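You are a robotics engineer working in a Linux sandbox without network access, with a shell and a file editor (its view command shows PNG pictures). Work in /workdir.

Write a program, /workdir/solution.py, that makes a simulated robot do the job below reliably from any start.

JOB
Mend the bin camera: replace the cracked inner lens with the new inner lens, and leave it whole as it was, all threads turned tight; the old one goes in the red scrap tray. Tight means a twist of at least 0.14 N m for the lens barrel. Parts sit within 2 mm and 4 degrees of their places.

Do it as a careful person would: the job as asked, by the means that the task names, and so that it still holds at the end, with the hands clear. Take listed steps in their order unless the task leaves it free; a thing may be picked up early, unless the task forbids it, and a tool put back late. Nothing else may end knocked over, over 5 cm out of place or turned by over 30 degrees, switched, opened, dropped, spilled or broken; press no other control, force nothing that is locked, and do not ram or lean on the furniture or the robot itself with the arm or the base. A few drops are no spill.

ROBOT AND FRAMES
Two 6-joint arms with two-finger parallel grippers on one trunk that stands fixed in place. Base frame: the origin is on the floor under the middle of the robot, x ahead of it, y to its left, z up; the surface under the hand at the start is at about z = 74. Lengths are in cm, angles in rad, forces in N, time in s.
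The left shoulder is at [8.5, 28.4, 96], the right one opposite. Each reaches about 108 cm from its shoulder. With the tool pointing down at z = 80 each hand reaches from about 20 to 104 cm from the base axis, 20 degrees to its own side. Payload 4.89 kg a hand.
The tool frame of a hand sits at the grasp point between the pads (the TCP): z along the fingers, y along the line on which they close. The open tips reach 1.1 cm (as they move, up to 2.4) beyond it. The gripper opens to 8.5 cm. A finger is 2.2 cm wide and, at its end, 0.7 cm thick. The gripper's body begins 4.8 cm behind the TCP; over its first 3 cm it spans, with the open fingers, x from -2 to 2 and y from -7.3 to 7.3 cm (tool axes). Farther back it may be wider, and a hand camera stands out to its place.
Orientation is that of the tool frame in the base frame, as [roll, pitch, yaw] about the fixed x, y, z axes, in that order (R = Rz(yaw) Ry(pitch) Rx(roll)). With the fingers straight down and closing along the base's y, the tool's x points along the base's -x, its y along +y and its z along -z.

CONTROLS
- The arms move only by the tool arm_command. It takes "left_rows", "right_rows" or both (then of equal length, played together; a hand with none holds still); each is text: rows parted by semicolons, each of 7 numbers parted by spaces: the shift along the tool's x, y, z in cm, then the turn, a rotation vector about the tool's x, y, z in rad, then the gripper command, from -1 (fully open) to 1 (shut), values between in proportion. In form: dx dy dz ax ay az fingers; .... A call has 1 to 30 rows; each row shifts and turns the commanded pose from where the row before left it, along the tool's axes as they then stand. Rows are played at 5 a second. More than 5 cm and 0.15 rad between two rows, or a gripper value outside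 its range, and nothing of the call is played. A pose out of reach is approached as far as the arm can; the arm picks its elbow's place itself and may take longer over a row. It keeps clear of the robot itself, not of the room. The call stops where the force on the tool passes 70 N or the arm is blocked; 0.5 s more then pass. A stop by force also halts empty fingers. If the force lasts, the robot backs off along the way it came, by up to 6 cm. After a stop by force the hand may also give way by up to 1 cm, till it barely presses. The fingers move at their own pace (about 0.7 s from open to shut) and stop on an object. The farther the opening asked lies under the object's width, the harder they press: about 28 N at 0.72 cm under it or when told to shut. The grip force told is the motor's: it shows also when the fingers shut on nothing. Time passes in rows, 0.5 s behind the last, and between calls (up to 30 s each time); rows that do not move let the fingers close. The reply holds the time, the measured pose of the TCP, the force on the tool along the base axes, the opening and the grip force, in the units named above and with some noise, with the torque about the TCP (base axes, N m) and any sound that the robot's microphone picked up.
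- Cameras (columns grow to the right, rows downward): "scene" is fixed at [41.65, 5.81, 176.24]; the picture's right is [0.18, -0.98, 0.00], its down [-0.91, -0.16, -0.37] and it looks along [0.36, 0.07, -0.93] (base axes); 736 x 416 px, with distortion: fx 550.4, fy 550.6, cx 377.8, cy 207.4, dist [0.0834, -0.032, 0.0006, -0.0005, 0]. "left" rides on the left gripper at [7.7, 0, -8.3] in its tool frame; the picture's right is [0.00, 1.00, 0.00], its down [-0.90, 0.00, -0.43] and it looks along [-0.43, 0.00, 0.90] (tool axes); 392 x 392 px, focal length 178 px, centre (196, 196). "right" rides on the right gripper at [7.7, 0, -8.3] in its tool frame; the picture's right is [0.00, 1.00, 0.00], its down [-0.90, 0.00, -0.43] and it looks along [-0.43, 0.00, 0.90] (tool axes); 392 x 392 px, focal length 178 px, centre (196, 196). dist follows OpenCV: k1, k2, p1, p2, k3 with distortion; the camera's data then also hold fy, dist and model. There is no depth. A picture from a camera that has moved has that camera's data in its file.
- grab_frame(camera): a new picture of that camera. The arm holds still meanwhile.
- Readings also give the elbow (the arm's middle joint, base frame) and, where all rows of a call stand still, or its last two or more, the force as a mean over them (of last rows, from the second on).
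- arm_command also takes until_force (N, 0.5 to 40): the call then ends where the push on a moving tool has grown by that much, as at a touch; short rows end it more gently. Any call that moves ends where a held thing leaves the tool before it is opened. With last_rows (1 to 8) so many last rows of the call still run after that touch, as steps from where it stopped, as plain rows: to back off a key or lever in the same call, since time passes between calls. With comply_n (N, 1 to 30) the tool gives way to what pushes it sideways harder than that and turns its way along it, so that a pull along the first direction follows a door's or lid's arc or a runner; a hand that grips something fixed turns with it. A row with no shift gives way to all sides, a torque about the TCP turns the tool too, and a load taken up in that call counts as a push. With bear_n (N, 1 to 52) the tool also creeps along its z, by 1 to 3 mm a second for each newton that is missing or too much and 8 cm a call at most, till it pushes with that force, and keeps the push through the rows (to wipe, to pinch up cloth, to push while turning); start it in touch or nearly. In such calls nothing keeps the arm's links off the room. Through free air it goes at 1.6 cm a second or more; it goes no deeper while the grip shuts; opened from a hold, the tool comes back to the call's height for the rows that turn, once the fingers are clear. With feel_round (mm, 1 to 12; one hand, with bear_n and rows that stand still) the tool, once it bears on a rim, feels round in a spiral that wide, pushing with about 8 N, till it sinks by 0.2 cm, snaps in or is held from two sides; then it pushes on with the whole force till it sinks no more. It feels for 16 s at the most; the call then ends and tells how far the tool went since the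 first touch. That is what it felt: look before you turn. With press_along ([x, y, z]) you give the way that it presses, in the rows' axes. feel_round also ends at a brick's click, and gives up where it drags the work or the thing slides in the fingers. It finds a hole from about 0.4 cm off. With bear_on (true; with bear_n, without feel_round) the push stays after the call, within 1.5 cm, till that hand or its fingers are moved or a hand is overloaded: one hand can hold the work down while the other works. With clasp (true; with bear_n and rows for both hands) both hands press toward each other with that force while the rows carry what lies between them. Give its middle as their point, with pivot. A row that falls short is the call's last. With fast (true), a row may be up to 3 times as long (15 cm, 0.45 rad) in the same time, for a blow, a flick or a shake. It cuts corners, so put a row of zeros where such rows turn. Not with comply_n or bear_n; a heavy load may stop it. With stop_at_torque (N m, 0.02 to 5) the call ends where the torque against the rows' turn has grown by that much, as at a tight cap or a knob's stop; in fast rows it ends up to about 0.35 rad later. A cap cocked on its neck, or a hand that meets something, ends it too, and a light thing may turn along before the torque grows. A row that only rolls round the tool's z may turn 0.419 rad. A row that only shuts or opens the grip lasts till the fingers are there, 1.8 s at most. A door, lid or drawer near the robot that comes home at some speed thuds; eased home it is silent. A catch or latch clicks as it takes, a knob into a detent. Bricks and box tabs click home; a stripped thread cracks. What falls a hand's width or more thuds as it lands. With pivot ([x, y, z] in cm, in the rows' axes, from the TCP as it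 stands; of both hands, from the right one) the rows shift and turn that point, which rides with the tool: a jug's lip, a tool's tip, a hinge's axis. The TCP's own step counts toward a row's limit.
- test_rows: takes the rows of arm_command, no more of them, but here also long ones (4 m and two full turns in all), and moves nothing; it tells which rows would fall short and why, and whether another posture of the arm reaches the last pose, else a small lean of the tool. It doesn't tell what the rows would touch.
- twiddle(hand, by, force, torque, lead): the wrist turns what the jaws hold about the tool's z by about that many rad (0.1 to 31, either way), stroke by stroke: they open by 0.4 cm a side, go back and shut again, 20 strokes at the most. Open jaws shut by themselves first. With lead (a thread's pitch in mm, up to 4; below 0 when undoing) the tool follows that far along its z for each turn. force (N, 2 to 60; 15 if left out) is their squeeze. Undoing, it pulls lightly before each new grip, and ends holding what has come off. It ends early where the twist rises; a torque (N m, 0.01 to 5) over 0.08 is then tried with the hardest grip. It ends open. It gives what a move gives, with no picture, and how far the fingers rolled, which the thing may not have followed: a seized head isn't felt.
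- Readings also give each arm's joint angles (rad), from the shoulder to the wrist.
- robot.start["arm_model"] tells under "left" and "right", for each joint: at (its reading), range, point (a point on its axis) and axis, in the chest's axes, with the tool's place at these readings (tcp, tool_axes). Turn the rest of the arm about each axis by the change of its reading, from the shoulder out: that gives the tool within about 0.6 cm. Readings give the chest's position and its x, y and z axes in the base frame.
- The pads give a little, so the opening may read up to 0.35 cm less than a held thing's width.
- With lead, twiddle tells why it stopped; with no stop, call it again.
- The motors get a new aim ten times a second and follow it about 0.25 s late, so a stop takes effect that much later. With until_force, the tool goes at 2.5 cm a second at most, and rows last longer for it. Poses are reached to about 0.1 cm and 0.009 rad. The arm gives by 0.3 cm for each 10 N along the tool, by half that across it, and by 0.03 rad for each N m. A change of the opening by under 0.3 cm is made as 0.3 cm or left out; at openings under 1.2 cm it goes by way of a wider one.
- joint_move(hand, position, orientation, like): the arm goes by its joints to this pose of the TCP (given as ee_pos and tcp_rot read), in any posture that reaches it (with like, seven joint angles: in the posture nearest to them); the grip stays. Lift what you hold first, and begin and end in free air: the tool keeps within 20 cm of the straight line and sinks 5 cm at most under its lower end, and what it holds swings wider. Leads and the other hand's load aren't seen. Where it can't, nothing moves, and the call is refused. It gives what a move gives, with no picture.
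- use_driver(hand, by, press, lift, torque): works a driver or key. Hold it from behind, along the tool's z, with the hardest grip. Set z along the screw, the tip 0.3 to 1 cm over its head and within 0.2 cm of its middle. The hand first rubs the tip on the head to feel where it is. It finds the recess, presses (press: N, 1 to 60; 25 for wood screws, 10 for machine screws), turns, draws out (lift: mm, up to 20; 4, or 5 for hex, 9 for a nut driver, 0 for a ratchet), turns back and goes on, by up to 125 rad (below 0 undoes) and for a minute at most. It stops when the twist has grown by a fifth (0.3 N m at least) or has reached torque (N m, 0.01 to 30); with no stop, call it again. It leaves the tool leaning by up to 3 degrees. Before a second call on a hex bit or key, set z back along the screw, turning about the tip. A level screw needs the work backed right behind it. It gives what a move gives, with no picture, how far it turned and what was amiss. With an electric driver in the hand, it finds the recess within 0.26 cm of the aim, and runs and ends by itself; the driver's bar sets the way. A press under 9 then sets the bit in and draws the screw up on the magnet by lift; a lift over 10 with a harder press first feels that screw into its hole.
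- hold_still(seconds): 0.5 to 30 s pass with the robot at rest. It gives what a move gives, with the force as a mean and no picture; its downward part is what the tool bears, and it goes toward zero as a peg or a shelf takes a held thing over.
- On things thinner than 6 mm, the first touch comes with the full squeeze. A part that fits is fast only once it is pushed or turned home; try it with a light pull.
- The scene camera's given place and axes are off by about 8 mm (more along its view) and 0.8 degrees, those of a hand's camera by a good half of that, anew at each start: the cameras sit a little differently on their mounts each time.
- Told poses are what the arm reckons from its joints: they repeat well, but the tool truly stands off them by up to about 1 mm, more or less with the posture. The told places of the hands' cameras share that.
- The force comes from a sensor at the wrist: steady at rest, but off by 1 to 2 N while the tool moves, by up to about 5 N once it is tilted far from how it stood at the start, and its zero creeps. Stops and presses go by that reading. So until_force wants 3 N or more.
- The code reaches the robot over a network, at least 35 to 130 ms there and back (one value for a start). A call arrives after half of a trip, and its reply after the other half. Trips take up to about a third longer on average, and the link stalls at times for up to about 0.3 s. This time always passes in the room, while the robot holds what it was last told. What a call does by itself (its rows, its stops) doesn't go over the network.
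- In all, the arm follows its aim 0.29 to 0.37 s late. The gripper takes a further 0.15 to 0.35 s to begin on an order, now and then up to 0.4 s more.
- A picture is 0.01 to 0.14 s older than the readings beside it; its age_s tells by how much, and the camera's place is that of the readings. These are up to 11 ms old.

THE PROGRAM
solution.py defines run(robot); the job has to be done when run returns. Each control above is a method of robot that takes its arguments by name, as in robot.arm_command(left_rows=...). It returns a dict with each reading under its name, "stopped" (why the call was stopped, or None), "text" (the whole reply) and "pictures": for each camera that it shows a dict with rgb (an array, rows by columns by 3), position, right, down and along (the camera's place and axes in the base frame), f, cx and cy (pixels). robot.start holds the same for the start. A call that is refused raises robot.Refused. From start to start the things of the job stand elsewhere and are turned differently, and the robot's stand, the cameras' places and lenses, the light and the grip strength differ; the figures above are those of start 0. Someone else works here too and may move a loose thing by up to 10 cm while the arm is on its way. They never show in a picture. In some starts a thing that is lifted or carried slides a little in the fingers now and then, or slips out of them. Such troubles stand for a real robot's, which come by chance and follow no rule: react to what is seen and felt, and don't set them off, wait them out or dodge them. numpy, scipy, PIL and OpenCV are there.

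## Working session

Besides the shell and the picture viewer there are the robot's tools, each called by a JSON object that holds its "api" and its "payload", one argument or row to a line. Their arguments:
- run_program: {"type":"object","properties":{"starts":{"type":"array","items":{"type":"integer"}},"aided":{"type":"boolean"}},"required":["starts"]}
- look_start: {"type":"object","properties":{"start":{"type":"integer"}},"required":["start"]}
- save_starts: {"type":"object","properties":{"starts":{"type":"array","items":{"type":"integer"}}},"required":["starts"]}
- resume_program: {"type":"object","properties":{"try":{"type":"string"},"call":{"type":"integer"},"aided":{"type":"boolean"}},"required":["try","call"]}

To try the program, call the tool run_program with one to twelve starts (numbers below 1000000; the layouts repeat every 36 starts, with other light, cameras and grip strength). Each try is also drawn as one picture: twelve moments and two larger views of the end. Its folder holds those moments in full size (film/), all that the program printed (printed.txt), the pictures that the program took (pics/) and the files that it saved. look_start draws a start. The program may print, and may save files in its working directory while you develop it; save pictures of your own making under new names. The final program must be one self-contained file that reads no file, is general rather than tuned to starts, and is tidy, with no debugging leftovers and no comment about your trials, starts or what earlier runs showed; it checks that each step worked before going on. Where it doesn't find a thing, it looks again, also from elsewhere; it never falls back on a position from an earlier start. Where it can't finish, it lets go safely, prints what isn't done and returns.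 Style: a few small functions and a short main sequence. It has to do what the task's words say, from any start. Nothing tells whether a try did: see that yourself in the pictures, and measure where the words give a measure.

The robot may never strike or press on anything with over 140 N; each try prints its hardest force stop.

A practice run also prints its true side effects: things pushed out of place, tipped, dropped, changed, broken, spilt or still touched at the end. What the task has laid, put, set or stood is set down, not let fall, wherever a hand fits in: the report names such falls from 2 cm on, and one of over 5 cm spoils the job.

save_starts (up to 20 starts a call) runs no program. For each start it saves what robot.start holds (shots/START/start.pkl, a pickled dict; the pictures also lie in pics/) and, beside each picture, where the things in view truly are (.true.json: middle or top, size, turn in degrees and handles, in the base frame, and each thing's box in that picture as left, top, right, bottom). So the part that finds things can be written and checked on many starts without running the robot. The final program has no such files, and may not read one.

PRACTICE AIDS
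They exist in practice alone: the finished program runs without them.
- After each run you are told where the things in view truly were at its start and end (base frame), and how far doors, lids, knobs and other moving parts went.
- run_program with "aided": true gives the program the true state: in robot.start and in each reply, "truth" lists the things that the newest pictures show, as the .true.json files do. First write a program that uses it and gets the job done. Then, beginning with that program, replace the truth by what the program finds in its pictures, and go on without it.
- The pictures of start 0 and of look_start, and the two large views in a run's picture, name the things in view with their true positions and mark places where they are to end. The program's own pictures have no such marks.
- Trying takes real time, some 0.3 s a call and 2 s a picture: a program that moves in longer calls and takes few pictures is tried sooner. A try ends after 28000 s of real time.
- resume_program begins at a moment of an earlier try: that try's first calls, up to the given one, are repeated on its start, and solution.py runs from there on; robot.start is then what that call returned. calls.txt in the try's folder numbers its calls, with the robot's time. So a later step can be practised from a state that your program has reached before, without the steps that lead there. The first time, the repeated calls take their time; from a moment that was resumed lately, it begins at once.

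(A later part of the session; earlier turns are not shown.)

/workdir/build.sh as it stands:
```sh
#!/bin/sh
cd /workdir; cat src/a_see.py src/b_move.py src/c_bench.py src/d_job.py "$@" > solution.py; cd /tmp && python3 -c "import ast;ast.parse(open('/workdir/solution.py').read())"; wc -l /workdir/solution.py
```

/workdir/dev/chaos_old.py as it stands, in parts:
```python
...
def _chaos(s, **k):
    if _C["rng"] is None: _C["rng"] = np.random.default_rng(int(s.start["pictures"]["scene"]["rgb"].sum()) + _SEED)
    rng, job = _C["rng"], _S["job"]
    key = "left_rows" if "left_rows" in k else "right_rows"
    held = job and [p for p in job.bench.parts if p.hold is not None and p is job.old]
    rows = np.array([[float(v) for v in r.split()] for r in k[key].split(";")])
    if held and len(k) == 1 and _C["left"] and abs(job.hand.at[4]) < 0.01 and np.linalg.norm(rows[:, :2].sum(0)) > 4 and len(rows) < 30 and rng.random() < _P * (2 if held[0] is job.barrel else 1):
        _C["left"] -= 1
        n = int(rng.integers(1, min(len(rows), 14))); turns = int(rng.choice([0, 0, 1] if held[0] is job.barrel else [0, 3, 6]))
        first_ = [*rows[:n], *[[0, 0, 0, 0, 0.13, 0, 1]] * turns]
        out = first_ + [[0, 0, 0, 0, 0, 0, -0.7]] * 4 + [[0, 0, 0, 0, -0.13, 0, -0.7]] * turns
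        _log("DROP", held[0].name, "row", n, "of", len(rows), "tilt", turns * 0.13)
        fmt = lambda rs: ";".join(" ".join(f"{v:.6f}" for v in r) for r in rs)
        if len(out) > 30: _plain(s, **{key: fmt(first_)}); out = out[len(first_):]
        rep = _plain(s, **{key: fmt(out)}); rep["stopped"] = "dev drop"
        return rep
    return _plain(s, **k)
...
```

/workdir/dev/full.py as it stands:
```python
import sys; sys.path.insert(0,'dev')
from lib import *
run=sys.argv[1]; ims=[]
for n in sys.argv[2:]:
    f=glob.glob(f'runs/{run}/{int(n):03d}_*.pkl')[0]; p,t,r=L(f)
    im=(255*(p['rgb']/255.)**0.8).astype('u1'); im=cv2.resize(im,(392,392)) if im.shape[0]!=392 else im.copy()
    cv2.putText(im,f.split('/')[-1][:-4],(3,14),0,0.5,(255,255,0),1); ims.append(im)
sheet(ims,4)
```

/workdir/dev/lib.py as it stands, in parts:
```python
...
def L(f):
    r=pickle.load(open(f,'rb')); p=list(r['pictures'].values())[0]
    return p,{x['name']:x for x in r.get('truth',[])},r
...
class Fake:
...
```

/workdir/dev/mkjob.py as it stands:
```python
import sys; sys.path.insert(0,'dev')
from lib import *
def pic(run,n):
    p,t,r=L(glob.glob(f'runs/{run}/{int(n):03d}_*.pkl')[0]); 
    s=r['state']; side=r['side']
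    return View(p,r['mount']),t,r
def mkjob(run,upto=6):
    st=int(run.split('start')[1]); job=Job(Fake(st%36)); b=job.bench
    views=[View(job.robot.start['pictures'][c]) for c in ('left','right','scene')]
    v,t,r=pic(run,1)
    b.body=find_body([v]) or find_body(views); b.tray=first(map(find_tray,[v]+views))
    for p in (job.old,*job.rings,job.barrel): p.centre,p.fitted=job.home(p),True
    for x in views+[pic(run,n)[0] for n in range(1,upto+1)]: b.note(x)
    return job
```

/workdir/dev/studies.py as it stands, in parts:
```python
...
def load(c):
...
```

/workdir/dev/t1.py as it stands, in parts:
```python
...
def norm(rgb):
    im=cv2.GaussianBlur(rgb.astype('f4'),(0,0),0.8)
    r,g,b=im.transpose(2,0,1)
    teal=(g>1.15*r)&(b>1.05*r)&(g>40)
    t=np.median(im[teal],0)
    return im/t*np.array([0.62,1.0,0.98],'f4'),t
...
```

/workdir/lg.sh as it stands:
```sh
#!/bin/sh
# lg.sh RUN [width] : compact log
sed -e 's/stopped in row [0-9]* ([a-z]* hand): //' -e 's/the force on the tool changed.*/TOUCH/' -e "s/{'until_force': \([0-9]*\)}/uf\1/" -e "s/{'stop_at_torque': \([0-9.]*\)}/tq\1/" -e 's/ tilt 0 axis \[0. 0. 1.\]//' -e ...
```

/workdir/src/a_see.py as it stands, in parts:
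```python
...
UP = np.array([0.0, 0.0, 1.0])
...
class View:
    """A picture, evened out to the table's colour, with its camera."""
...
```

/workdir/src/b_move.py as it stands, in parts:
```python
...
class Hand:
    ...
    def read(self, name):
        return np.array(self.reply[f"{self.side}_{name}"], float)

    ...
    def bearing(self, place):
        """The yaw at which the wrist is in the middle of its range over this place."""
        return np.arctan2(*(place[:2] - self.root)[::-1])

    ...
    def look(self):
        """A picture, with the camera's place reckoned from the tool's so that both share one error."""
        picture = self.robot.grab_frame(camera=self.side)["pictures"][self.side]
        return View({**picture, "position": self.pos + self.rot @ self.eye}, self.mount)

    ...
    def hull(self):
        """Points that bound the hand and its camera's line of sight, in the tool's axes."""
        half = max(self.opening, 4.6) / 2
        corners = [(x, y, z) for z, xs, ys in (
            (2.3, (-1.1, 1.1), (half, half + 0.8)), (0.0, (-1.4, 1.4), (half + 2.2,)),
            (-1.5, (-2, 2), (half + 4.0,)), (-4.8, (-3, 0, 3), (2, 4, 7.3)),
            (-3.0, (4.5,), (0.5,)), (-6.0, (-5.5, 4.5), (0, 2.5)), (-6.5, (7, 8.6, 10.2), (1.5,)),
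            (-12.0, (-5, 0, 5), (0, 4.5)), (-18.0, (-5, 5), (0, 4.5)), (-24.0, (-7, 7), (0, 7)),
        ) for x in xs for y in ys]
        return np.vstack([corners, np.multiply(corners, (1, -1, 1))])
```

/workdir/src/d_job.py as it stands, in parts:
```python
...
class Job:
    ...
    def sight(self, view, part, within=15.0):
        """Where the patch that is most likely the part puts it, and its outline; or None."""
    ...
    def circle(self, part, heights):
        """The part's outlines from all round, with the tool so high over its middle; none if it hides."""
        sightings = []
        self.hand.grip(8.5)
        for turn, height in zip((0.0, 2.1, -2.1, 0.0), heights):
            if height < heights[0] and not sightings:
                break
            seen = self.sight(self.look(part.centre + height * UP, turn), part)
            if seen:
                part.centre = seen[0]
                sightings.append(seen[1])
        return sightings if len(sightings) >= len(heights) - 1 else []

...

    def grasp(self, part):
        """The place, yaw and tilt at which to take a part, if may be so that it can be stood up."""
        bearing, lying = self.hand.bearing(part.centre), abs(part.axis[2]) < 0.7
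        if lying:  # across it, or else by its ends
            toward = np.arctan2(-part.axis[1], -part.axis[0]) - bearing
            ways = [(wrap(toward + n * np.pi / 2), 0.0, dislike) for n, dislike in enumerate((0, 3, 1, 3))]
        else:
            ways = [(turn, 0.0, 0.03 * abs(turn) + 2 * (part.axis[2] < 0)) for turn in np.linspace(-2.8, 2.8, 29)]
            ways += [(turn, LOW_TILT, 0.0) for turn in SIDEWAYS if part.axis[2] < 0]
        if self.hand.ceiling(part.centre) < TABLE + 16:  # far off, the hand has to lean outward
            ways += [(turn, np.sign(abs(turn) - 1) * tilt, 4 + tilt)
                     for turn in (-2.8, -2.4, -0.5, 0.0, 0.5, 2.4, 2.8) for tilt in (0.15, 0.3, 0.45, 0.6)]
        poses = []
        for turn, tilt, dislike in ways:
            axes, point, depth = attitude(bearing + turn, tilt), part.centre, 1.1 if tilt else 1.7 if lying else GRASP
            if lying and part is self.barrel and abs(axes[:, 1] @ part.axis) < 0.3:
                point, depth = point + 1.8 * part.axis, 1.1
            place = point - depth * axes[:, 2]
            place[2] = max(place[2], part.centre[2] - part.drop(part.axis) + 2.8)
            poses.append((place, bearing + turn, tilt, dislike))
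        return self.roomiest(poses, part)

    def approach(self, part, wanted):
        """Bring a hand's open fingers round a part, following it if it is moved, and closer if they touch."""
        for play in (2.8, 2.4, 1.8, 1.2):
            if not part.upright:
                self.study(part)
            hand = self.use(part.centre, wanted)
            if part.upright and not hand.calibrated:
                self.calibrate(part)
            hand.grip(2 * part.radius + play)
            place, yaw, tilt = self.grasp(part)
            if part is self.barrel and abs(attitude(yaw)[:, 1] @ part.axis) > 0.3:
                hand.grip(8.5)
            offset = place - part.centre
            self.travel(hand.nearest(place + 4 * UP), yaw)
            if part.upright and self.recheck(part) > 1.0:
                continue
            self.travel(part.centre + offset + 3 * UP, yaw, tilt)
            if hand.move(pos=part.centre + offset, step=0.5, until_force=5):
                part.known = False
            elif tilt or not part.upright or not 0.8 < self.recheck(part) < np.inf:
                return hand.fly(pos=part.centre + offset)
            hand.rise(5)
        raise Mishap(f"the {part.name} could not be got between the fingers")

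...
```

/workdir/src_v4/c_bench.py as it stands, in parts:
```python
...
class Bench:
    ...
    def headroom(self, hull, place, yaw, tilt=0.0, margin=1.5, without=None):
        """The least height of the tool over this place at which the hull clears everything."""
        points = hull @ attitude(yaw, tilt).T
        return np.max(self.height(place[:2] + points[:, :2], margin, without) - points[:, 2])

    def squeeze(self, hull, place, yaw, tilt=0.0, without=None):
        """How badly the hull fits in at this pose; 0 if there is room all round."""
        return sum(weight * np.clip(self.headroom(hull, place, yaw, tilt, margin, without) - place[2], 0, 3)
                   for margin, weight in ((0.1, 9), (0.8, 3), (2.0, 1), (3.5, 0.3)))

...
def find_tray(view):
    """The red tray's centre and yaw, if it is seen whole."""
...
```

```bash
cd /workdir && cat > dev/trayerr.py <<'EOF'
import sys; sys.path.insert(0,'dev')
from lib import *
E={}
for f in sorted(glob.glob('runs/03[01]*/*.pkl')):
    tag=f.split('/')[-1][4:-4].split('-')[0]
    if tag not in('study','calibrate','survey'): continue
    p,t,r=L(f)
    if r['side']=='scene': continue
    v=View(p,r['mount']); x=find_tray(v)
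    if x is None: continue
    T=t.get('red scrap tray')
    if T is None: print('false?',f,x); continue
    c=np.array(T.get('top',T.get('centre')))[:2]; e=np.linalg.norm(x[0]-c); a=np.degrees((x[1]-np.radians(T['turn'] if 'turn' in T else 90)+np.pi/2)%np.pi-np.pi/2)
    dist=np.linalg.norm(p['position'][:2]-c)
    E.setdefault((tag,int(dist//10)),[]).append((e,abs(a)))
for k in sorted(E): a=np.array(E[k]); print(k,len(a),np.percentile(a[:,0],[50,90,100]),np.percentile(a[:,1],[50,90,100]))
for n in range(36):
    j=Fake(n); T={}
    for f in glob.glob(f'shots/{n}/**/*.true.json',recursive=True):
        d=json.load(open(f)); d=d if isinstance(d,list) else d.get('things',d)
        for x in d: T[x['name']]=np.array(x.get('centre',x.get('middle',x.get('top'))),float)
    print([None if x is None else round(float(np.linalg.norm(x[0]-T['red scrap tray'][:2])),1) for c in('left','right','scene') for x in [find_tray(View(j.start['pictures'][c]))]],end=' ')
EOF
python3 dev/trayerr.py
```

```text
('calibrate', 3) 1 [1.45 1.45 1.45] [0.69 0.69 0.69]
('calibrate', 4) 4 [2.97 4.45 4.88] [0.5  1.88 2.47]
('study', 0) 249 [0.1  0.2  0.26] [ 0.24  0.86 80.8 ]
('study', 1) 147 [0.33 0.76 1.06] [ 0.86 80.47 80.98]
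('study', 2) 32 [0.76 1.07 3.18] [ 0.6   1.15 89.24]
('study', 3) 11 [1.06 1.36 1.4 ] [0.45 1.08 1.08]
('study', 4) 21 [1.53 1.96 3.69] [ 1.02  2.5  89.77]
('study', 5) 1 [1.67 1.67 1.67] [0.06 0.06 0.06]
('study', 6) 1 [2.42 2.42 2.42] [4.98 4.98 4.98]
('survey', 4) 6 [1.13 2.7  2.92] [1.5  8.03 9.93]
[None, 1.7, 0.3] [None, 1.1, 0.5] [None, 0.2, 1.0] [None, 1.0, 0.7] [None, 1.0, 1.2] [0.9, 1.1, 6.6] [0.8, 1.3, 0.8] [None, 0.9, 6.1] [None, 0.7, None] [None, 0.6, 1.1] [None, 1.5, 0.6] [None, 0.4, 1.5] [None, 1.0, 0.8] [None, 0.8, 1.8] [None, 0.7, 1.7] [None, 0.9, 0.4] [2.2, 2.4, 1.3] [None, 0.8, 1.0] [None, 1.1, 2.0] [None, 1.3, None] [3.1, 0.9, 1.4] [None, 0.7, 1.9] [1.8, 1.0, 1.0] [None, 0.6, 1.4] [None, 1.6, 1.7] [None, 0.8, 0.9] [None, 1.0, 1.4] [None, 0.5, 0.4] [None, 0.6, 1.3] [None, 0.5, 1.3] [2.3, 0.5, 1.4] [2.0, 1.2, 1.3] [None, 0.3, 2.6] [None, 1.5, 3.1] [None, 1.6, 0.8] [None, 0.3, 1.0] 
```

```bash
cd /workdir && python3 - <<'EOF'
def sub(f,a,b):
    s=open(f).read(); assert s.count(a)==1,(f,a,s.count(a)); open(f,'w').write(s.replace(a,b))
B,D='src/b_move.py','src/d_job.py'
sub(B,'''"""Points that bound the hand and its camera's line of sight, in the tool's axes."""''','''"""Points that bound the hand, its fingers' way in and its camera's line of sight, in the tool's axes."""''')
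sub(B,"(2.3, (-1.1, 1.1), (half, half + 0.8))","(2.3, (-1.1, 1.1), (2.1, half, half + 0.8))")
sub(D,'''            seen = self.sight(self.look(part.centre + height * UP, turn), part)
            if seen:
''','''            view = self.look(part.centre + height * UP, turn)
            seen, tray = self.sight(view, part), find_tray(view)
            if tray and np.linalg.norm(tray[0] - part.centre[:2]) < 15:
                self.bench.tray = tray
            if seen:
''')
sub(D,'''    def grasp(self, part):
        """The place, yaw and tilt at which to take a part, if may be so that it can be stood up."""''','''    def grasp(self, part, blocked):
        """The place, yaw and tilt at which to take a part: away from blocked yaws, and so that it can be stood up."""''')
sub(D,'''            poses.append((place, bearing + turn, tilt, dislike))
''','''            dislike += sum(8 * np.cos(bearing + turn - yaw) ** 4 for yaw in blocked)
            poses.append((place, bearing + turn, tilt, dislike))
''')
sub(D,'''        for play in (2.8, 2.4, 1.8, 1.2):
''','''        blocked = []
        for play in (2.8, 2.4, 1.8, 1.2):
''')
sub(D,"self.grasp(part)","self.grasp(part, blocked)")
sub(D,'''until_force=5):
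                part.known = False
            elif''','''until_force=5):
                part.known = False
                blocked.append(yaw)
            elif''')
EOF
cat > dev/chaos_tray.py <<'EOF'
EOF
sed -e 's/n = int(rng.integers(1, min(len(rows), 14)));/n = int(rng.integers(max(1, len(rows) - 7), len(rows) - 1));/' -e 's/\[0, 3, 6\]/[0, 0, 0]/' -e 's/and rng.random() </and np.linalg.norm(job.hand.aim[0][:2] - job.bench.tray[0]) < 6 and rng.random() </' dev/chaos_old.py > dev/chaos_tray.py; diff dev/chaos_old.py dev/chaos_tray.py; ./build.sh dev/harness.py dev/chaos_tray.py
```

```text
11c11
<     if held and len(k) == 1 and _C["left"] and abs(job.hand.at[4]) < 0.01 and np.linalg.norm(rows[:, :2].sum(0)) > 4 and len(rows) < 30 and rng.random() < _P * (2 if held[0] is job.barrel else 1):
---
>     if held and len(k) == 1 and _C["left"] and abs(job.hand.at[4]) < 0.01 and np.linalg.norm(rows[:, :2].sum(0)) > 4 and len(rows) < 30 and np.linalg.norm(job.hand.aim[0][:2] - job.bench.tray[0]) < 6 and rng.random() < _P * (2 if held[0] is job.barrel else 1):
13c13
<         n = int(rng.integers(1, min(len(rows), 14))); turns = int(rng.choice([0, 0, 1] if held[0] is job.barrel else [0, 3, 6]))
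---
>         n = int(rng.integers(max(1, len(rows) - 7), len(rows) - 1)); turns = int(rng.choice([0, 0, 1] if held[0] is job.barrel else [0, 0, 0]))
1236 /workdir/solution.py
```

{"api": "run_program", "payload": {
  "starts": [1084,1088,1089,1090,1091,1092,1093,1094,1095,1096,1097,1098],
  "aided": true
}}

```text
start 1084: the program ran to its end; ended at 865 s after 438 calls; force stops 0; side effects: none; picture: runs/032_start1084/film.png
truly, at the start (base frame, cm): inner lens middle [72.2, 18.7, 74.9], turned -22.0 degrees; light filter middle [77.5, 0.0, 84.1], turned -90.0 degrees; lens barrel middle [77.5, 0.0, 82.0], turned -90.0 degrees; red scrap tray top [80.5, -35.0, 74.4], turned 90.0 degrees; scrap tray middle [80.5, -35.0, 75.5], turned -90.0 degrees
truly, at the end (base frame, cm): inner lens middle [77.5, 0.0, 80.2], turned -34.0 degrees; light filter middle [77.5, 0.0, 84.1], turned -100.0 degrees; lens barrel middle [77.5, 0.0, 82.0], turned 124.0 degrees; cracked inner lens middle [80.4, -35.0, 75.3], turned 143.0 degrees; red scrap tray top [80.5, -35.0, 74.4], turned 90.0 degrees
The new lens is fitted, the barrel is tight and the cracked lens is in the tray.

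start 1088: the program ran to its end; ended at 615 s after 337 calls; force stops 0; side effects: none; picture: runs/032_start1088/film.png
truly, at the start (base frame, cm): inner lens middle [63.4, 6.2, 74.9], turned -30.0 degrees; light filter middle [77.5, 0.0, 84.1], turned -90.0 degrees; lens barrel middle [77.5, 0.0, 82.0], turned -90.0 degrees; red scrap tray top [80.5, -35.0, 74.4], turned 90.0 degrees
truly, at the end (base frame, cm): light filter middle [77.5, 0.0, 84.1], turned -134.0 degrees; lens barrel middle [77.5, 0.0, 82.0], turned 127.0 degrees; cracked inner lens middle [80.4, -34.9, 75.3], turned 179.0 degrees; red scrap tray top [80.5, -35.0, 74.4], turned 90.0 degrees
The new lens is fitted, the barrel is tight and the cracked lens is in the tray.

start 1089: the program ran to its end; ended at 1288 s after 629 calls; force stops 0; side effects: cm scrap was pushed out of place; picture: runs/032_start1089/film.png
truly, at the start (base frame, cm): inner lens middle [85.1, 27.7, 74.9], turned 45.0 degrees; light filter middle [87.5, 5.0, 84.1], turned -90.0 degrees; lens barrel middle [87.5, 5.0, 82.0], turned -90.0 degrees; red scrap tray top [90.5, -30.0, 74.4], turned 90.0 degrees
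truly, at the end (base frame, cm): light filter middle [87.5, 5.0, 84.1], turned -124.0 degrees; lens barrel middle [87.5, 5.0, 82.0], turned 127.0 degrees; cracked inner lens middle [92.8, -34.1, 75.3], turned 71.0 degrees; red scrap tray top [93.6, -34.1, 74.4], turned -174.0 degrees
The new lens is fitted, the barrel is tight and the cracked lens is in the tray.

start 1090: the program ran to its end; ended at 911 s after 458 calls; force stops 0; side effects: none; picture: runs/032_start1090/film.png
truly, at the start (base frame, cm): inner lens middle [70.2, 32.0, 74.9], turned -105.0 degrees; light filter middle [77.5, 15.0, 84.1], turned -90.0 degrees; lens barrel middle [77.5, 15.0, 82.0], turned -90.0 degrees; red scrap tray top [80.5, -20.0, 74.4], turned 90.0 degrees
truly, at the end (base frame, cm): light filter middle [77.5, 15.0, 84.1], turned 92.0 degrees; lens barrel middle [77.5, 15.0, 82.0], turned 120.0 degrees; cracked inner lens middle [80.4, -19.9, 75.3], turned -117.0 degrees; red scrap tray top [80.5, -20.0, 74.4], turned 90.0 degrees
The new lens is fitted, the barrel is tight and the cracked lens is in the tray.

start 1091: the program ran to its end; ended at 1244 s after 622 calls; force stops 0; side effects: none; picture: runs/032_start1091/film.png
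truly, at the start (base frame, cm): inner lens middle [76.5, 11.4, 74.9], turned -101.0 degrees; light filter middle [87.5, 5.0, 84.1], turned -90.0 degrees; lens barrel middle [87.5, 5.0, 82.0], turned -90.0 degrees; red scrap tray top [90.5, -30.0, 74.4], turned 90.0 degrees
truly, at the end (base frame, cm): light filter middle [87.5, 5.1, 84.1], turned -135.0 degrees; lens barrel middle [87.5, 5.0, 82.0], turned 125.0 degrees; cracked inner lens middle [90.6, -30.0, 75.3], turned -121.0 degrees; red scrap tray top [90.6, -30.0, 74.4], turned 90.0 degrees
The new lens is fitted, the barrel is tight and the cracked lens is in the tray.

start 1092: the program ran to its end; ended at 1210 s after 546 calls; force stops 0; side effects: cm scrap was pushed out of place; picture: runs/032_start1092/film.png
truly, at the start (base frame, cm): inner lens middle [72.5, 12.8, 74.9], turned 30.0 degrees; light filter middle [82.5, 5.0, 84.1], turned -90.0 degrees; lens barrel middle [82.5, 5.0, 82.0], turned -90.0 degrees; red scrap tray top [85.5, -30.0, 74.4], turned 90.0 degrees
truly, at the end (base frame, cm): inner lens middle [72.5, 12.8, 74.9], turned 30.0 degrees; iris ring middle [76.9, 23.0, 74.9], turned -80.0 degrees; outer lens middle [68.0, 21.0, 74.9], turned -83.0 degrees; light filter middle [70.0, -6.0, 74.9], turned -170.0 degrees; lens barrel middle [70.0, 4.0, 77.4], turned -21.0 degrees; cracked inner lens middle [68.2, -42.2, 74.9], turned 166.0 degrees; red scrap tray top [60.0, -40.2, 74.4], turned -21.0 degrees; scrap tray middle [60.0, -40.2, 75.5], turned 159.0 degrees
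Stopped: the cracked lens cannot be stood upright. Not done: scrapping the cracked lens; fitting the new lens, the rings and the barrel.

start 1093: the program ran to its end; ended at 988 s after 466 calls; force stops 0; side effects: cm scrap was pushed out of place; picture: runs/032_start1093/film.png
truly, at the start (base frame, cm): inner lens middle [65.0, 31.7, 74.9], turned -148.0 degrees; light filter middle [72.5, 5.0, 84.1], turned -90.0 degrees; lens barrel middle [72.5, 5.0, 82.0], turned -90.0 degrees; red scrap tray top [75.5, -30.0, 74.4], turned 90.0 degrees; scrap tray middle [75.5, -30.0, 75.5], turned -90.0 degrees
truly, at the end (base frame, cm): inner lens middle [65.0, 31.7, 74.9], turned -148.0 degrees; iris ring middle [65.1, -13.0, 74.9], turned -104.0 degrees; outer lens middle [60.0, -5.0, 74.9], turned -171.0 degrees; light filter middle [60.0, 14.9, 74.9], turned -156.0 degrees; lens barrel middle [60.0, 5.0, 77.4], turned -21.0 degrees; cracked inner lens middle [88.8, -23.8, 74.9], turned -148.0 degrees; red scrap tray top [97.4, -23.2, 74.4], turned 171.0 degrees
Stopped: the cracked lens cannot be stood upright. Not done: scrapping the cracked lens; fitting the new lens, the rings and the barrel.

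start 1094: the program ran to its end; ended at 1320 s after 606 calls; force stops 0; side effects: cm scrap was pushed out of place; picture: runs/032_start1094/film.png
truly, at the start (base frame, cm): inner lens middle [78.8, 27.1, 74.9], turned -55.0 degrees; light filter middle [82.5, 10.0, 84.1], turned -90.0 degrees; lens barrel middle [82.5, 10.0, 82.0], turned -90.0 degrees; red scrap tray top [85.5, -25.0, 74.4], turned 90.0 degrees
truly, at the end (base frame, cm): inner lens middle [78.8, 27.1, 74.9], turned -55.0 degrees; iris ring middle [76.0, -8.0, 74.9], turned -103.0 degrees; outer lens middle [70.0, -0.1, 74.9], turned 173.0 degrees; light filter middle [71.1, 19.9, 74.9], turned -155.0 degrees; lens barrel middle [71.0, 10.0, 77.4], turned -20.0 degrees; cracked inner lens middle [61.5, -16.8, 75.3], turned -3.0 degrees; red scrap tray top [66.7, -15.6, 74.4], turned 159.0 degrees
Stopped: the cracked lens cannot be stood upright. Not done: scrapping the cracked lens; fitting the new lens, the rings and the barrel.

start 1095: the program ran to its end; ended at 1133 s after 489 calls; force stops 0; side effects: cm scrap was pushed out of place; picture: runs/032_start1095/film.png
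truly, at the start (base frame, cm): inner lens middle [63.6, 29.3, 74.9], turned -3.0 degrees; light filter middle [72.5, 5.0, 84.1], turned -90.0 degrees; lens barrel middle [72.5, 5.0, 82.0], turned -90.0 degrees; red scrap tray top [75.5, -30.0, 74.4], turned 90.0 degrees; scrap tray middle [75.5, -30.0, 75.5], turned -90.0 degrees
truly, at the end (base frame, cm): iris ring middle [66.0, -13.0, 74.9], turned -103.0 degrees; light filter middle [60.0, -5.1, 74.9], turned -171.0 degrees; cracked inner lens middle [82.2, -19.9, 74.9], turned 168.0 degrees; red scrap tray top [73.9, -20.1, 74.4], turned -5.0 degrees
Stopped: the cracked lens cannot be stood upright. Not done: scrapping the cracked lens; fitting the new lens, the rings and the barrel.

start 1096: the program ran to its end; ended at 1034 s after 495 calls; force stops 0; side effects: none; picture: runs/032_start1096/film.png
truly, at the start (base frame, cm): inner lens middle [84.5, 23.5, 74.9], turned 180.0 degrees; light filter middle [87.5, 5.0, 84.1], turned -90.0 degrees; lens barrel middle [87.5, 5.0, 82.0], turned -90.0 degrees; red scrap tray top [90.5, -30.0, 74.4], turned 90.0 degrees; scrap tray middle [90.5, -30.0, 75.5], turned -90.0 degrees
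truly, at the end (base frame, cm): light filter middle [87.5, 5.0, 84.1], turned -124.0 degrees; lens barrel middle [87.5, 5.0, 82.0], turned 124.0 degrees; cracked inner lens middle [90.4, -29.9, 75.3], turned 169.0 degrees; red scrap tray top [90.5, -30.0, 74.4], turned 90.0 degrees
The new lens is fitted, the barrel is tight and the cracked lens is in the tray.

start 1097: the program ran to its end; ended at 1038 s after 499 calls; force stops 0; side effects: none; picture: runs/032_start1097/film.png
truly, at the start (base frame, cm): inner lens middle [74.8, 26.1, 74.9], turned 151.0 degrees; light filter middle [72.5, 10.0, 84.1], turned -90.0 degrees; lens barrel middle [72.5, 10.0, 82.0], turned -90.0 degrees; red scrap tray top [75.5, -25.0, 74.4], turned 90.0 degrees; scrap tray middle [75.5, -25.0, 75.5], turned -90.0 degrees
truly, at the end (base frame, cm): light filter middle [72.5, 10.0, 84.1], turned -113.0 degrees; lens barrel middle [72.5, 10.0, 82.0], turned 124.0 degrees; cracked inner lens middle [75.3, -24.9, 75.3], turned -137.0 degrees; red scrap tray top [75.5, -25.0, 74.4], turned 90.0 degrees
The new lens is fitted, the barrel is tight and the cracked lens is in the tray.

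start 1098: the program ran to its end; ended at 856 s after 444 calls; force stops 0; side effects: none; picture: runs/032_start1098/film.png
truly, at the start (base frame, cm): inner lens middle [88.7, 8.2, 74.9], turned -46.0 degrees; light filter middle [77.5, -5.0, 84.1], turned -90.0 degrees; lens barrel middle [77.5, -5.0, 82.0], turned -90.0 degrees; red scrap tray top [80.5, -40.0, 74.4], turned 90.0 degrees; scrap tray middle [80.5, -40.0, 75.5], turned -90.0 degrees
truly, at the end (base frame, cm): inner lens middle [77.5, -5.0, 80.2], turned -71.0 degrees; outer lens middle [77.5, -5.0, 82.8], turned -101.0 degrees; light filter middle [77.5, -4.9, 84.1], turned -56.0 degrees; lens barrel middle [77.5, -5.0, 82.0], turned 122.0 degrees; cracked inner lens middle [80.4, -40.0, 75.3], turned -4.0 degrees; red scrap tray top [80.5, -40.0, 74.4], turned 90.0 degrees
The new lens is fitted, the barrel is tight and the cracked lens is in the tray.
```

```bash
cd /workdir && for s in 1089 1092 1093; do echo "=== $s"; ./lg.sh 032_start$s 170 | sed -n '/DROP/,/build/p' | grep -v "see#\|study\|free_hand\|take_stock\|approach\|scrap [lr]" | head -34; done
```

```text
=== 1089
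 170 321.6 DROP cracked lens row 15 of 17 tilt 0.0
 171 326.8 !! Mishap dev drop
 194 373.5 = #43 miss 0.17 err [0.05 -0.05 0.04] true [94. -27.3 75.3] tilt 0 axis [0.1 -0.01 1. ] 
 213 418.8 = #50 miss 0.13 err [0.06 -0.04 0.04] true [94. -27.3 75.3] tilt 0 axis [0.06 0.01 1. ] 
 214 421.1 grasp [94.06 -27.34 77.39] yaw-b -2.20 tilt 0.00
 217 425.9 > r uf5 [94.02, -27.35, 77.33] F [-0.4, -0.3, -0.6] Mz 0.02 w 6.45 
 218 427.0 close_on r cracked lens
 219 428.2 !! Mishap the fingers missed the cracked lens
 223 437.6 > r  [90.61, -29.58, 88.1] F [0.4, 0.0, 0.0] Mz 0.0 w 6.57 ['heard: thud']
 243 478.9 = #58 miss 0.12 err [-0.01 -0.03 0.04] true [94.6 -35.4 75.3] tilt 0 axis [0.04 -0.02 1. ] 
 262 524.7 = #65 miss 0.13 err [-0.01 -0.02 0.04] true [94.6 -35.4 75.3] tilt 0 axis [0.07 -0.02 1. ] 
 263 527.6 grasp [94.59 -35.42 77.39] yaw-b -1.40 tilt 0.00
 266 533.5 > r uf5 [94.62, -35.42, 77.36] F [0.2, -1.0, 0.1] Mz 0.01 w 6.45 
 267 534.7 close_on r cracked lens
 268 536.6 put_down r cracked lens [72. -22.] -0.03
 270 542.5 > r  [79.01, -26.24, 80.74] F [0.2, -0.4, -0.5] Mz 0.01 w 0.0 the held thing left the tool 
 270 542.5 !! Mishap the held thing left the tool; the commanded pose is now the measured one
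 294 591.6 = #72 miss 0.11 err [0.03 0.01 -0.03] true [78.3 -31.5 74.9] tilt 180 axis [0. 0. -1.] 
 314 638.3 = #79 miss 0.12 err [0.02 0.01 -0.03] true [78.3 -31.5 74.9] tilt 180 axis [0. 0. -1.] 
 315 641.2 grasp [78.32 -31.49 76.92] yaw-b 0.00 tilt 0.00
 319 650.6 > r uf5 [78.33, -31.5, 76.94] F [0.0, 0.5, -0.4] Mz 0.03 w 6.39 
 320 651.8 close_on r cracked lens
 321 653.6 put_down r cracked lens [71. -22.] 0.0
 325 662.9 > r uf3 [71.05, -22.01, 76.84] F [-0.5, -0.9, 0.2] Mz 0.01 w 3.57 the force on the tool change 
 346 709.6 = #86 miss 0.13 (unseen) 
 347 712.6 grasp [71.02 -22.65 76.8 ] yaw-b 1.21 tilt -0.61
 351 725.3 > r uf5 [71.02, -22.68, 76.73] F [0.0, 0.3, -2.1] Mz -0.03 w 6.45 
 352 726.4 close_on r cracked lens
 353 728.2 put_down r cracked lens [71. -22.] 0.96
 358 738.9 > r uf3 [71.11, -20.08, 76.5] F [0.0, -0.8, 0.2] Mz 0.06 w 3.57 the force on the tool change 
 380 788.4 = #93 miss 0.21 err [0.03 -0.06 -0.15] true [70.8 -22. 75.8] tilt 90 axis [-0.06 -1. 0.02] 
 381 791.0 grasp [70.83 -22.06 77.35] yaw-b 1.21 tilt 0.00
 384 801.3 > r uf5 [70.84, -22.02, 77.39] F [-0.1, -0.2, -1.3] Mz 0.02 w 6.45 
 385 802.5 close_on r cracked lens
=== 1092
 150 284.8 DROP cracked lens row 11 of 16 tilt 0.0
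 151 289.1 !! Mishap dev drop
 174 336.4 = #39 miss 0.27 err [-0.01 -0.13 -0.01] true [85.4 -21. 74.9] tilt 0 axis [0.08 0.08 0.99] 
 193 381.6 = #46 miss 0.25 err [0.01 -0.11 -0. ] true [85.4 -21. 74.9] tilt 0 axis [0.06 0.09 0.99] 
 194 384.0 grasp [85.41 -21.11 76.95] yaw-b 0.00 tilt 0.00
 197 392.5 > r uf5 [85.4, -21.1, 76.97] F [0.6, -0.3, 0.4] Mz 0.01 w 6.4 
 198 393.6 close_on r cracked lens
 199 399.5 put_down r cracked lens [65. -23.] -0.08
 204 409.6 > r uf3 [64.98, -23.21, 77.31] F [0.6, -0.3, -0.5] Mz 0.02 w 3.83 the force on the tool change 
 228 467.1 = #53 miss 0.34 err [0.04 0.03 0.05] true [64.7 -23. 74.9] tilt 0 axis [-0.14 0.04 0.99] 
 232 480.9 grasp [64.74 -22.97 77. ] yaw-b -0.80 tilt 0.00
 236 490.5 > r uf5 [64.72, -22.98, 78.75] F [0.1, -0.3, 1.4] Mz 0.01 w 6.47 TOUCH
 258 546.0 = #60 miss 0.35 err [0.06 0.04 0.03] true [64.7 -23. 74.9] tilt 0 axis [-0.15 0.07 0.99] 
 262 561.0 grasp [64.76 -22.96 76.98] yaw-b -2.00 tilt 0.00
 266 571.2 > r uf5 [64.73, -22.98, 76.97] F [0.7, -0.2, 0.8] Mz 0.02 w 6.07 
 267 572.4 close_on r cracked lens
 268 574.1 put_down r cracked lens [68. -44.] 0.05
 273 587.0 > r uf3 [68.07, -43.85, 77.21] F [0.1, -0.3, 0.3] Mz 0.02 w 3.83 the force on the tool change 
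 295 633.8 = #67 miss 0.41 err [0.06 -0.08 0.5 ] true [68.2 -43.8 74.9] tilt 0 axis [-0.26 0.19 -0.95] 
 296 635.9 grasp [68.26 -43.88 77.45] yaw-b -0.80 tilt 0.00
 300 643.5 > r uf5 [68.23, -43.84, 78.78] F [0.8, -0.2, 2.3] Mz 0.01 w 6.44 TOUCH
 320 686.5 = #74 miss 0.41 err [0.07 -0.1 0.52] true [68.2 -43.8 74.9] tilt 0 axis [-0.27 0.18 -0.95] 
 321 688.4 grasp [68.27 -43.9 77.47] yaw-b -2.00 tilt 0.00
 325 694.5 > r uf5 [68.3, -43.89, 77.52] F [0.5, -0.4, 0.5] Mz 0.03 w 6.04 
 326 695.6 close_on r cracked lens
 327 697.3 put_down r cracked lens [79. -21.] 0.0
 332 711.0 > r uf3 [78.99, -21.06, 77.45] F [0.1, -0.1, 1.0] Mz 0.04 w 3.83 the force on the tool change 
 353 755.9 = #81 miss 0.39 err [0.05 -0.01 -0.04] true [78.8 -21.1 74.9] tilt 0 axis [-0.1 -0.01 0.99] 
 354 757.8 grasp [78.85 -21.11 76.91] yaw-b 1.00 tilt 0.00
 357 767.8 > r uf5 [78.9, -21.1, 76.87] F [-0.4, -0.1, 1.0] Mz 0.02 w 6.44 
 358 768.9 close_on r cracked lens
 359 770.7 put_down r cracked lens [64. -23.] 0.04
 364 780.4 > r uf3 [64.14, -22.86, 77.04] F [0.0, -0.6, -0.2] Mz 0.03 w 3.83 the force on the tool change 
 388 837.1 = #88 miss 0.40 err [-0.01 0.04 0.05] true [64. -22.9 74.9] tilt 0 axis [-0.17 0.1 0.98] 
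=== 1093
 149 277.3 DROP cracked lens row 12 of 16 tilt 0.0
 150 281.7 !! Mishap dev drop
 173 327.2 = #39 miss 0.30 err [-0.09 0. -0.03] true [73.5 -21.8 74.9] tilt 0 axis [0.06 0.08 1. ] 
 192 371.6 = #46 miss 0.29 err [-0.07 -0.02 -0.03] true [73.5 -21.8 74.9] tilt 0 axis [0.03 0.06 1. ] 
 193 373.4 grasp [73.43 -21.82 76.92] yaw-b -0.20 tilt 0.00
 196 381.2 > r uf5 [73.38, -21.78, 76.91] F [-0.3, -0.1, -0.1] Mz 0.02 w 6.44 
 197 382.2 close_on r cracked lens
 198 383.9 put_down r cracked lens [55. -28.] -0.03
 203 394.1 > r uf3 [55.05, -28.18, 76.99] F [0.1, -0.1, 0.1] Mz 0.0 w 3.85 the force on the tool change 
 227 449.1 = #53 miss 0.48 err [-0.03 0.04 0.01] true [54.9 -28.1 74.9] tilt 0 axis [-0.13 0.08 0.99] 
 231 463.4 grasp [54.87 -28.06 76.96] yaw-b 1.20 tilt 0.00
 235 471.9 > r uf5 [54.85, -28.04, 76.92] F [-0.2, 0.1, 0.4] Mz 0.01 w 6.47 
 236 472.9 close_on r cracked lens
 237 473.9 put_down r cracked lens [86. -24.] -0.06
 242 484.2 > r uf3 [86.0, -24.21, 77.2] F [-0.3, 0.0, 0.7] Mz 0.01 w 3.85 the force on the tool change 
 264 530.4 = #60 miss 0.32 err [0.01 -0.01 -0.05] true [85.8 -24. 74.9] tilt 0 axis [-0.02 0.01 1. ] 
 265 532.9 grasp [85.81 -24.01 76.9 ] yaw-b 1.00 tilt 0.00
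 268 542.8 > r uf5 [85.77, -24.02, 76.84] F [0.3, -0.2, -0.1] Mz 0.02 w 6.44 
 269 543.8 close_on r cracked lens
 270 545.4 put_down r cracked lens [58. -29.] -0.01
 275 555.5 > r uf3 [58.04, -29.05, 76.96] F [-0.1, 0.3, 0.4] Mz 0.01 w 3.85 the force on the tool change 
 299 611.2 = #67 miss 0.40 err [-0.04 0.02 0.05] true [57.9 -29.1 74.9] tilt 0 axis [-0.15 0.09 0.98] 
 303 625.4 grasp [57.86 -29.08 77. ] yaw-b -2.00 tilt 0.00
 307 634.0 > r uf5 [57.8, -29.05, 77.0] F [0.4, -0.5, 0.6] Mz 0.02 w 6.36 
 308 635.0 close_on r cracked lens
 309 636.6 put_down r cracked lens [89. -24.] 0.06
 314 649.9 > r uf3 [89.04, -23.91, 77.17] F [0.4, -0.6, 0.8] Mz 0.02 w 3.89 the force on the tool change 
 336 696.0 = #74 miss 0.33 err [-0.1 -0. 0.03] true [89.2 -24. 74.9] tilt 0 axis [0.2 -0.04 0.98] 
 337 698.7 grasp [89.1 -24. 76.98] yaw-b -2.00 tilt 0.00
 340 703.4 > r uf5 [89.13, -24.04, 76.94] F [-0.1, -0.3, 0.3] Mz 0.01 w 6.44 
 341 704.5 close_on r cracked lens
 342 706.1 put_down r cracked lens [58. -29.] 0.01
 347 719.6 > r uf3 [57.93, -29.04, 76.96] F [0.4, -0.2, 0.5] Mz 0.02 w 3.89 the force on the tool change 
 371 774.4 = #81 miss 0.39 err [0.06 -0.04 -0.01] true [57.7 -29.1 74.9] tilt 0 axis [-0.14 0.08 0.99] 
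```

```bash
cd /workdir && for s in 1094 1095 1091; do echo "=== $s"; ./lg.sh 032_start$s 170 | sed -n '/DROP/,/build/p' | grep -v "see#\|study\|free_hand\|take_stock\|approach\|scrap [lr]" | head -30; done
```

```text
=== 1094
 167 316.6 DROP cracked lens row 10 of 12 tilt 0.0
 168 320.8 !! Mishap dev drop
 191 367.5 = #43 miss 0.13 err [-0.1 0.07 0.07] true [83.3 -21.4 75.3] tilt 0 axis [0.07 0.01 1. ] 
 210 413.9 = #50 miss 0.12 err [-0.09 0.06 0.07] true [83.3 -21.4 75.3] tilt 0 axis [0.05 0.01 1. ] 
 211 416.3 grasp [83.21 -21.34 77.42] yaw-b 0.00 tilt 0.00
 214 424.5 > r uf5 [83.22, -21.31, 77.45] F [-0.7, 0.5, -0.2] Mz 0.0 w 6.44 
 215 425.7 close_on r cracked lens
 216 427.4 put_down r cracked lens [65. -22.] -0.05
 221 437.0 > r uf3 [65.03, -22.13, 77.66] F [0.4, -0.2, 1.0] Mz 0.02 w 3.85 the force on the tool change 
 245 494.4 = #57 miss 0.20 err [0.06 0.01 0.07] true [65.2 -21.9 75.3] tilt 0 axis [0.06 0.02 1. ] 
 249 508.4 grasp [65.26 -21.89 77.42] yaw-b 0.00 tilt 0.00
 253 518.1 > r uf5 [65.32, -21.93, 78.74] F [0.6, -1.2, 1.6] Mz -0.01 w 6.44 TOUCH
 275 572.8 = #64 miss 0.21 err [0.05 0.03 0.07] true [65.2 -21.9 75.3] tilt 0 axis [0.05 0.02 1. ] 
 279 586.7 grasp [65.25 -21.87 77.42] yaw-b -1.60 tilt 0.00
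 283 596.7 > r uf5 [65.19, -21.89, 77.45] F [-1.3, 0.0, 0.5] Mz 0.01 w 6.05 
 284 597.8 close_on r cracked lens
 285 603.8 put_down r cracked lens [90. -21.] 0.0
 290 616.1 > r uf3 [90.02, -20.92, 77.48] F [-0.6, 0.7, 1.8] Mz 0.0 w 3.85 the force on the tool change 
 312 663.9 = #71 miss 0.41 err [-0.02 -0.01 0.06] true [89.8 -21.3 75.3] tilt 0 axis [-0.07 -0.07 1. ] 
 313 666.7 grasp [89.78 -21.31 77.41] yaw-b 0.00 tilt 0.00
 317 675.9 > r uf5 [89.75, -21.28, 78.74] F [-0.1, 0.7, 1.6] Mz 0.02 w 6.44 TOUCH
 337 719.5 = #78 miss 0.36 err [-0. -0.01 0.09] true [89.8 -21.3 75.3] tilt 0 axis [-0.06 -0.09 0.99] 
 338 722.3 grasp [89.8 -21.31 77.44] yaw-b 1.60 tilt 0.00
 343 735.0 > r uf5 [89.86, -21.3, 77.48] F [-0.1, 0.0, 1.1] Mz 0.01 w 6.05 
 344 736.1 close_on r cracked lens
 345 737.9 put_down r cracked lens [63. -20.] 0.07
 350 748.5 > r uf3 [63.05, -19.85, 77.6] F [-0.7, 0.6, 1.2] Mz -0.04 w 4.17 the force on the tool change 
 373 805.4 = #85 miss 0.31 err [0.04 -0.03 0.05] true [62.8 -19.8 75.3] tilt 0 axis [-0.1 -0. 1. ] 
 377 819.9 grasp [62.84 -19.83 77.4 ] yaw-b -0.60 tilt 0.00
 381 829.8 > r uf5 [62.88, -19.77, 77.38] F [-0.7, -0.1, 0.0] Mz 0.01 w 6.44 
=== 1095
 149 305.1 DROP cracked lens row 12 of 16 tilt 0.0
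 150 309.7 !! Mishap dev drop
 173 359.2 = #39 miss 0.29 err [-0.08 -0.02 -0.08] true [74.6 -21.6 74.9] tilt 0 axis [0.04 0. 1. ] 
 192 406.4 = #46 miss 0.30 err [-0.09 -0.02 -0.08] true [74.6 -21.6 74.9] tilt 0 axis [0.05 -0. 1. ] 
 193 409.5 grasp [74.51 -21.62 76.87] yaw-b -0.20 tilt 0.00
 196 417.8 > r uf5 [74.57, -21.6, 76.8] F [0.4, 0.2, -0.4] Mz 0.0 w 6.41 
 197 419.0 close_on r cracked lens
 198 425.1 put_down r cracked lens [55. -27.] -0.05
 203 436.1 > r uf3 [55.06, -27.07, 77.07] F [0.6, 0.1, -1.1] Mz 0.01 w 3.89 the force on the tool change 
 227 495.7 = #53 miss 0.48 err [0.08 -0.05 0.02] true [54.9 -26.9 74.9] tilt 0 axis [-0.13 0.09 0.99] 
 231 511.6 grasp [54.98 -26.95 76.97] yaw-b 1.20 tilt 0.00
 235 520.8 > r uf5 [54.92, -27.01, 76.94] F [0.3, 0.2, 0.2] Mz 0.0 w 6.41 
 236 522.1 close_on r cracked lens
 237 524.0 put_down r cracked lens [85. -19.] -0.08
 242 535.5 > r uf3 [85.01, -19.1, 77.16] F [-0.1, -0.5, -1.8] Mz 0.0 w 3.89 the force on the tool change 
 264 585.6 = #60 miss 0.25 err [-0.08 -0.01 -0.08] true [84.7 -18.8 74.9] tilt 0 axis [-0.01 -0. 1. ] 
 265 588.0 grasp [84.62 -18.81 76.87] yaw-b 1.00 tilt 0.00
 268 598.3 > r uf5 [84.6, -18.79, 76.87] F [0.4, 0.2, -0.2] Mz 0.0 w 6.41 
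 269 599.6 close_on r cracked lens
 270 601.5 put_down r cracked lens [59. -29.] 0.01
 275 612.7 > r uf3 [59.0, -29.0, 76.98] F [0.6, 0.1, 0.2] Mz 0.01 w 3.84 the force on the tool change 
 299 671.9 = #67 miss 0.47 err [0.01 -0. 0.06] true [58.9 -29. 74.9] tilt 0 axis [-0.18 0.13 0.97] 
 303 686.3 grasp [58.91 -29. 77.01] yaw-b 1.20 tilt 0.00
 307 695.4 > r uf5 [58.9, -29.0, 77.03] F [-0.7, 0.5, 0.1] Mz 0.02 w 6.36 
 308 696.7 close_on r cracked lens
 309 698.6 put_down r cracked lens [88. -18.] -0.1
 314 709.9 > r uf3 [87.98, -18.26, 77.38] F [-0.6, 0.2, -1.1] Mz -0.01 w 3.84 the force on the tool change 
 336 759.7 = #74 miss 0.36 err [-0.04 0. -0.04] true [87.8 -17.9 74.9] tilt 0 axis [-0.03 -0.01 1. ] 
 337 762.5 grasp [87.76 -17.9 76.91] yaw-b 1.00 tilt 0.00
 340 772.9 > r uf5 [87.78, -17.9, 76.83] F [0.0, 0.6, 0.5] Mz 0.01 w 6.44 
=== 1091
 312 658.5 DROP cracked lens row 8 of 11 tilt 0.0
 313 662.1 !! Mishap dev drop
 336 709.8 = #75 miss 0.19 err [0.01 0.02 0.01] true [83.4 -25.5 74.9] tilt 0 axis [0.01 0.01 1. ] 
 355 755.4 = #82 miss 0.22 err [0.02 0.02 0.02] true [83.4 -25.5 74.9] tilt 0 axis [0.04 0. 1. ] 
 356 758.2 grasp [83.42 -25.48 76.97] yaw-b -0.20 tilt 0.00
 359 766.3 > r uf5 [83.46, -25.44, 76.94] F [-1.2, 0.6, 0.1] Mz -0.01 w 6.45 
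 360 767.5 close_on r cracked lens
 361 769.3 put_down r cracked lens [70. -25.] -0.04
 366 780.1 > r uf3 [69.99, -25.1, 76.98] F [-0.3, -0.1, 0.0] Mz 0.0 w 3.59 the force on the tool change 
 388 826.9 = #89 miss 0.09 err [0.01 -0.01 -0.03] true [70. -25. 74.9] 
 389 829.7 grasp [70.01 -25.01 76.92] yaw-b 0.00 tilt 0.00
 394 839.2 > r uf5 [70.01, -25.01, 76.88] F [-1.1, -0.4, 0.9] Mz 0.0 w 6.45 
 396 840.5 close_on r cracked lens
 399 842.3 SPOKES [4, 5, 6]
 402 847.0 put_down r cracked lens [90.51 -29.95]
 404 852.5 > r uf3 [90.5, -29.99, 77.3] F [-1.4, 0.0, 0.8] Mz -0.02 w 3.57 the force on the tool change 
 410 859.1 build r
```

```bash
cd /workdir && python3 dev/full.py 032_start1092 40 41 42 43 44 45 46 47 && cat > dev/t92.py <<'EOF'
import sys; sys.path.insert(0,'dev')
from mkjob import *
run='032_start1092'
job=mkjob(run,46); b=job.bench
print('tray0',b.tray)
for n in range(33,47):
    v,t,r=pic(run,n); x=find_tray(v); print(n,x)
    if x: b.tray=x
for p in (*job.rings,job.barrel,job.new): p.centre=np.array([60,10,75.])
job.old.centre=np.array([85.41,-21.11,74.9]); job.old.axis=np.array([.06,.09,.99])
job.hand=job.hands[1]; job.hand.opening=6.4; hull=job.hand.hull()
pl=np.array([85.41,-21.11,76.95])
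for turn in np.arange(-1.6,1.7,0.4):
    y=job.hand.bearing(pl)+turn
    print(round(turn,1),round(b.squeeze(hull,pl,y,0,job.old),2),[round(b.headroom(hull,pl,y,0,m,job.old)-pl[2],2) for m in (.1,.8,2,3.5)])
EOF
python3 dev/t92.py | sed 's/np.float64//g'
```

```text
tray0 (array([ 84.61, -30.42]), (1.5714408072924138))
33 (array([ 85.52, -29.74]), (1.5799410498147133))
34 (array([ 85.5 , -29.88]), (1.5741209393375282))
35 (array([ 85.71, -29.87]), (1.5750610471657451))
36 (array([ 85.71, -29.42]), (1.5743913336720297))
37 None
38 None
39 (array([ 85.82, -29.04]), (1.5642991458414848))
40 (array([ 85.55, -29.85]), (1.5788057905352424))
41 (array([ 85.57, -29.82]), (1.5779091582916722))
42 (array([ 85.72, -29.89]), (1.5731758131151323))
43 (array([ 85.7 , -29.46]), (1.572836269438823))
44 None
45 None
46 (array([ 85.83, -29.09]), (1.5625138958047502))
-1.6 31.25 [(2.35), (2.35), (2.35), (2.35)]
-1.2 31.25 [(2.35), (2.35), (2.35), (2.35)]
-0.8 31.25 [(2.35), (2.35), (2.35), (2.35)]
-0.4 10.1 [(-0.25), (2.35), (2.35), (2.35)]
-0.0 31.25 [(2.35), (2.35), (2.35), (2.35)]
0.4 31.25 [(2.35), (2.35), (2.35), (2.35)]
0.8 31.25 [(2.35), (2.35), (2.35), (2.35)]
1.2 31.25 [(2.35), (2.35), (2.35), (2.35)]
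1.6 31.25 [(2.35), (2.35), (2.35), (2.35)]
```

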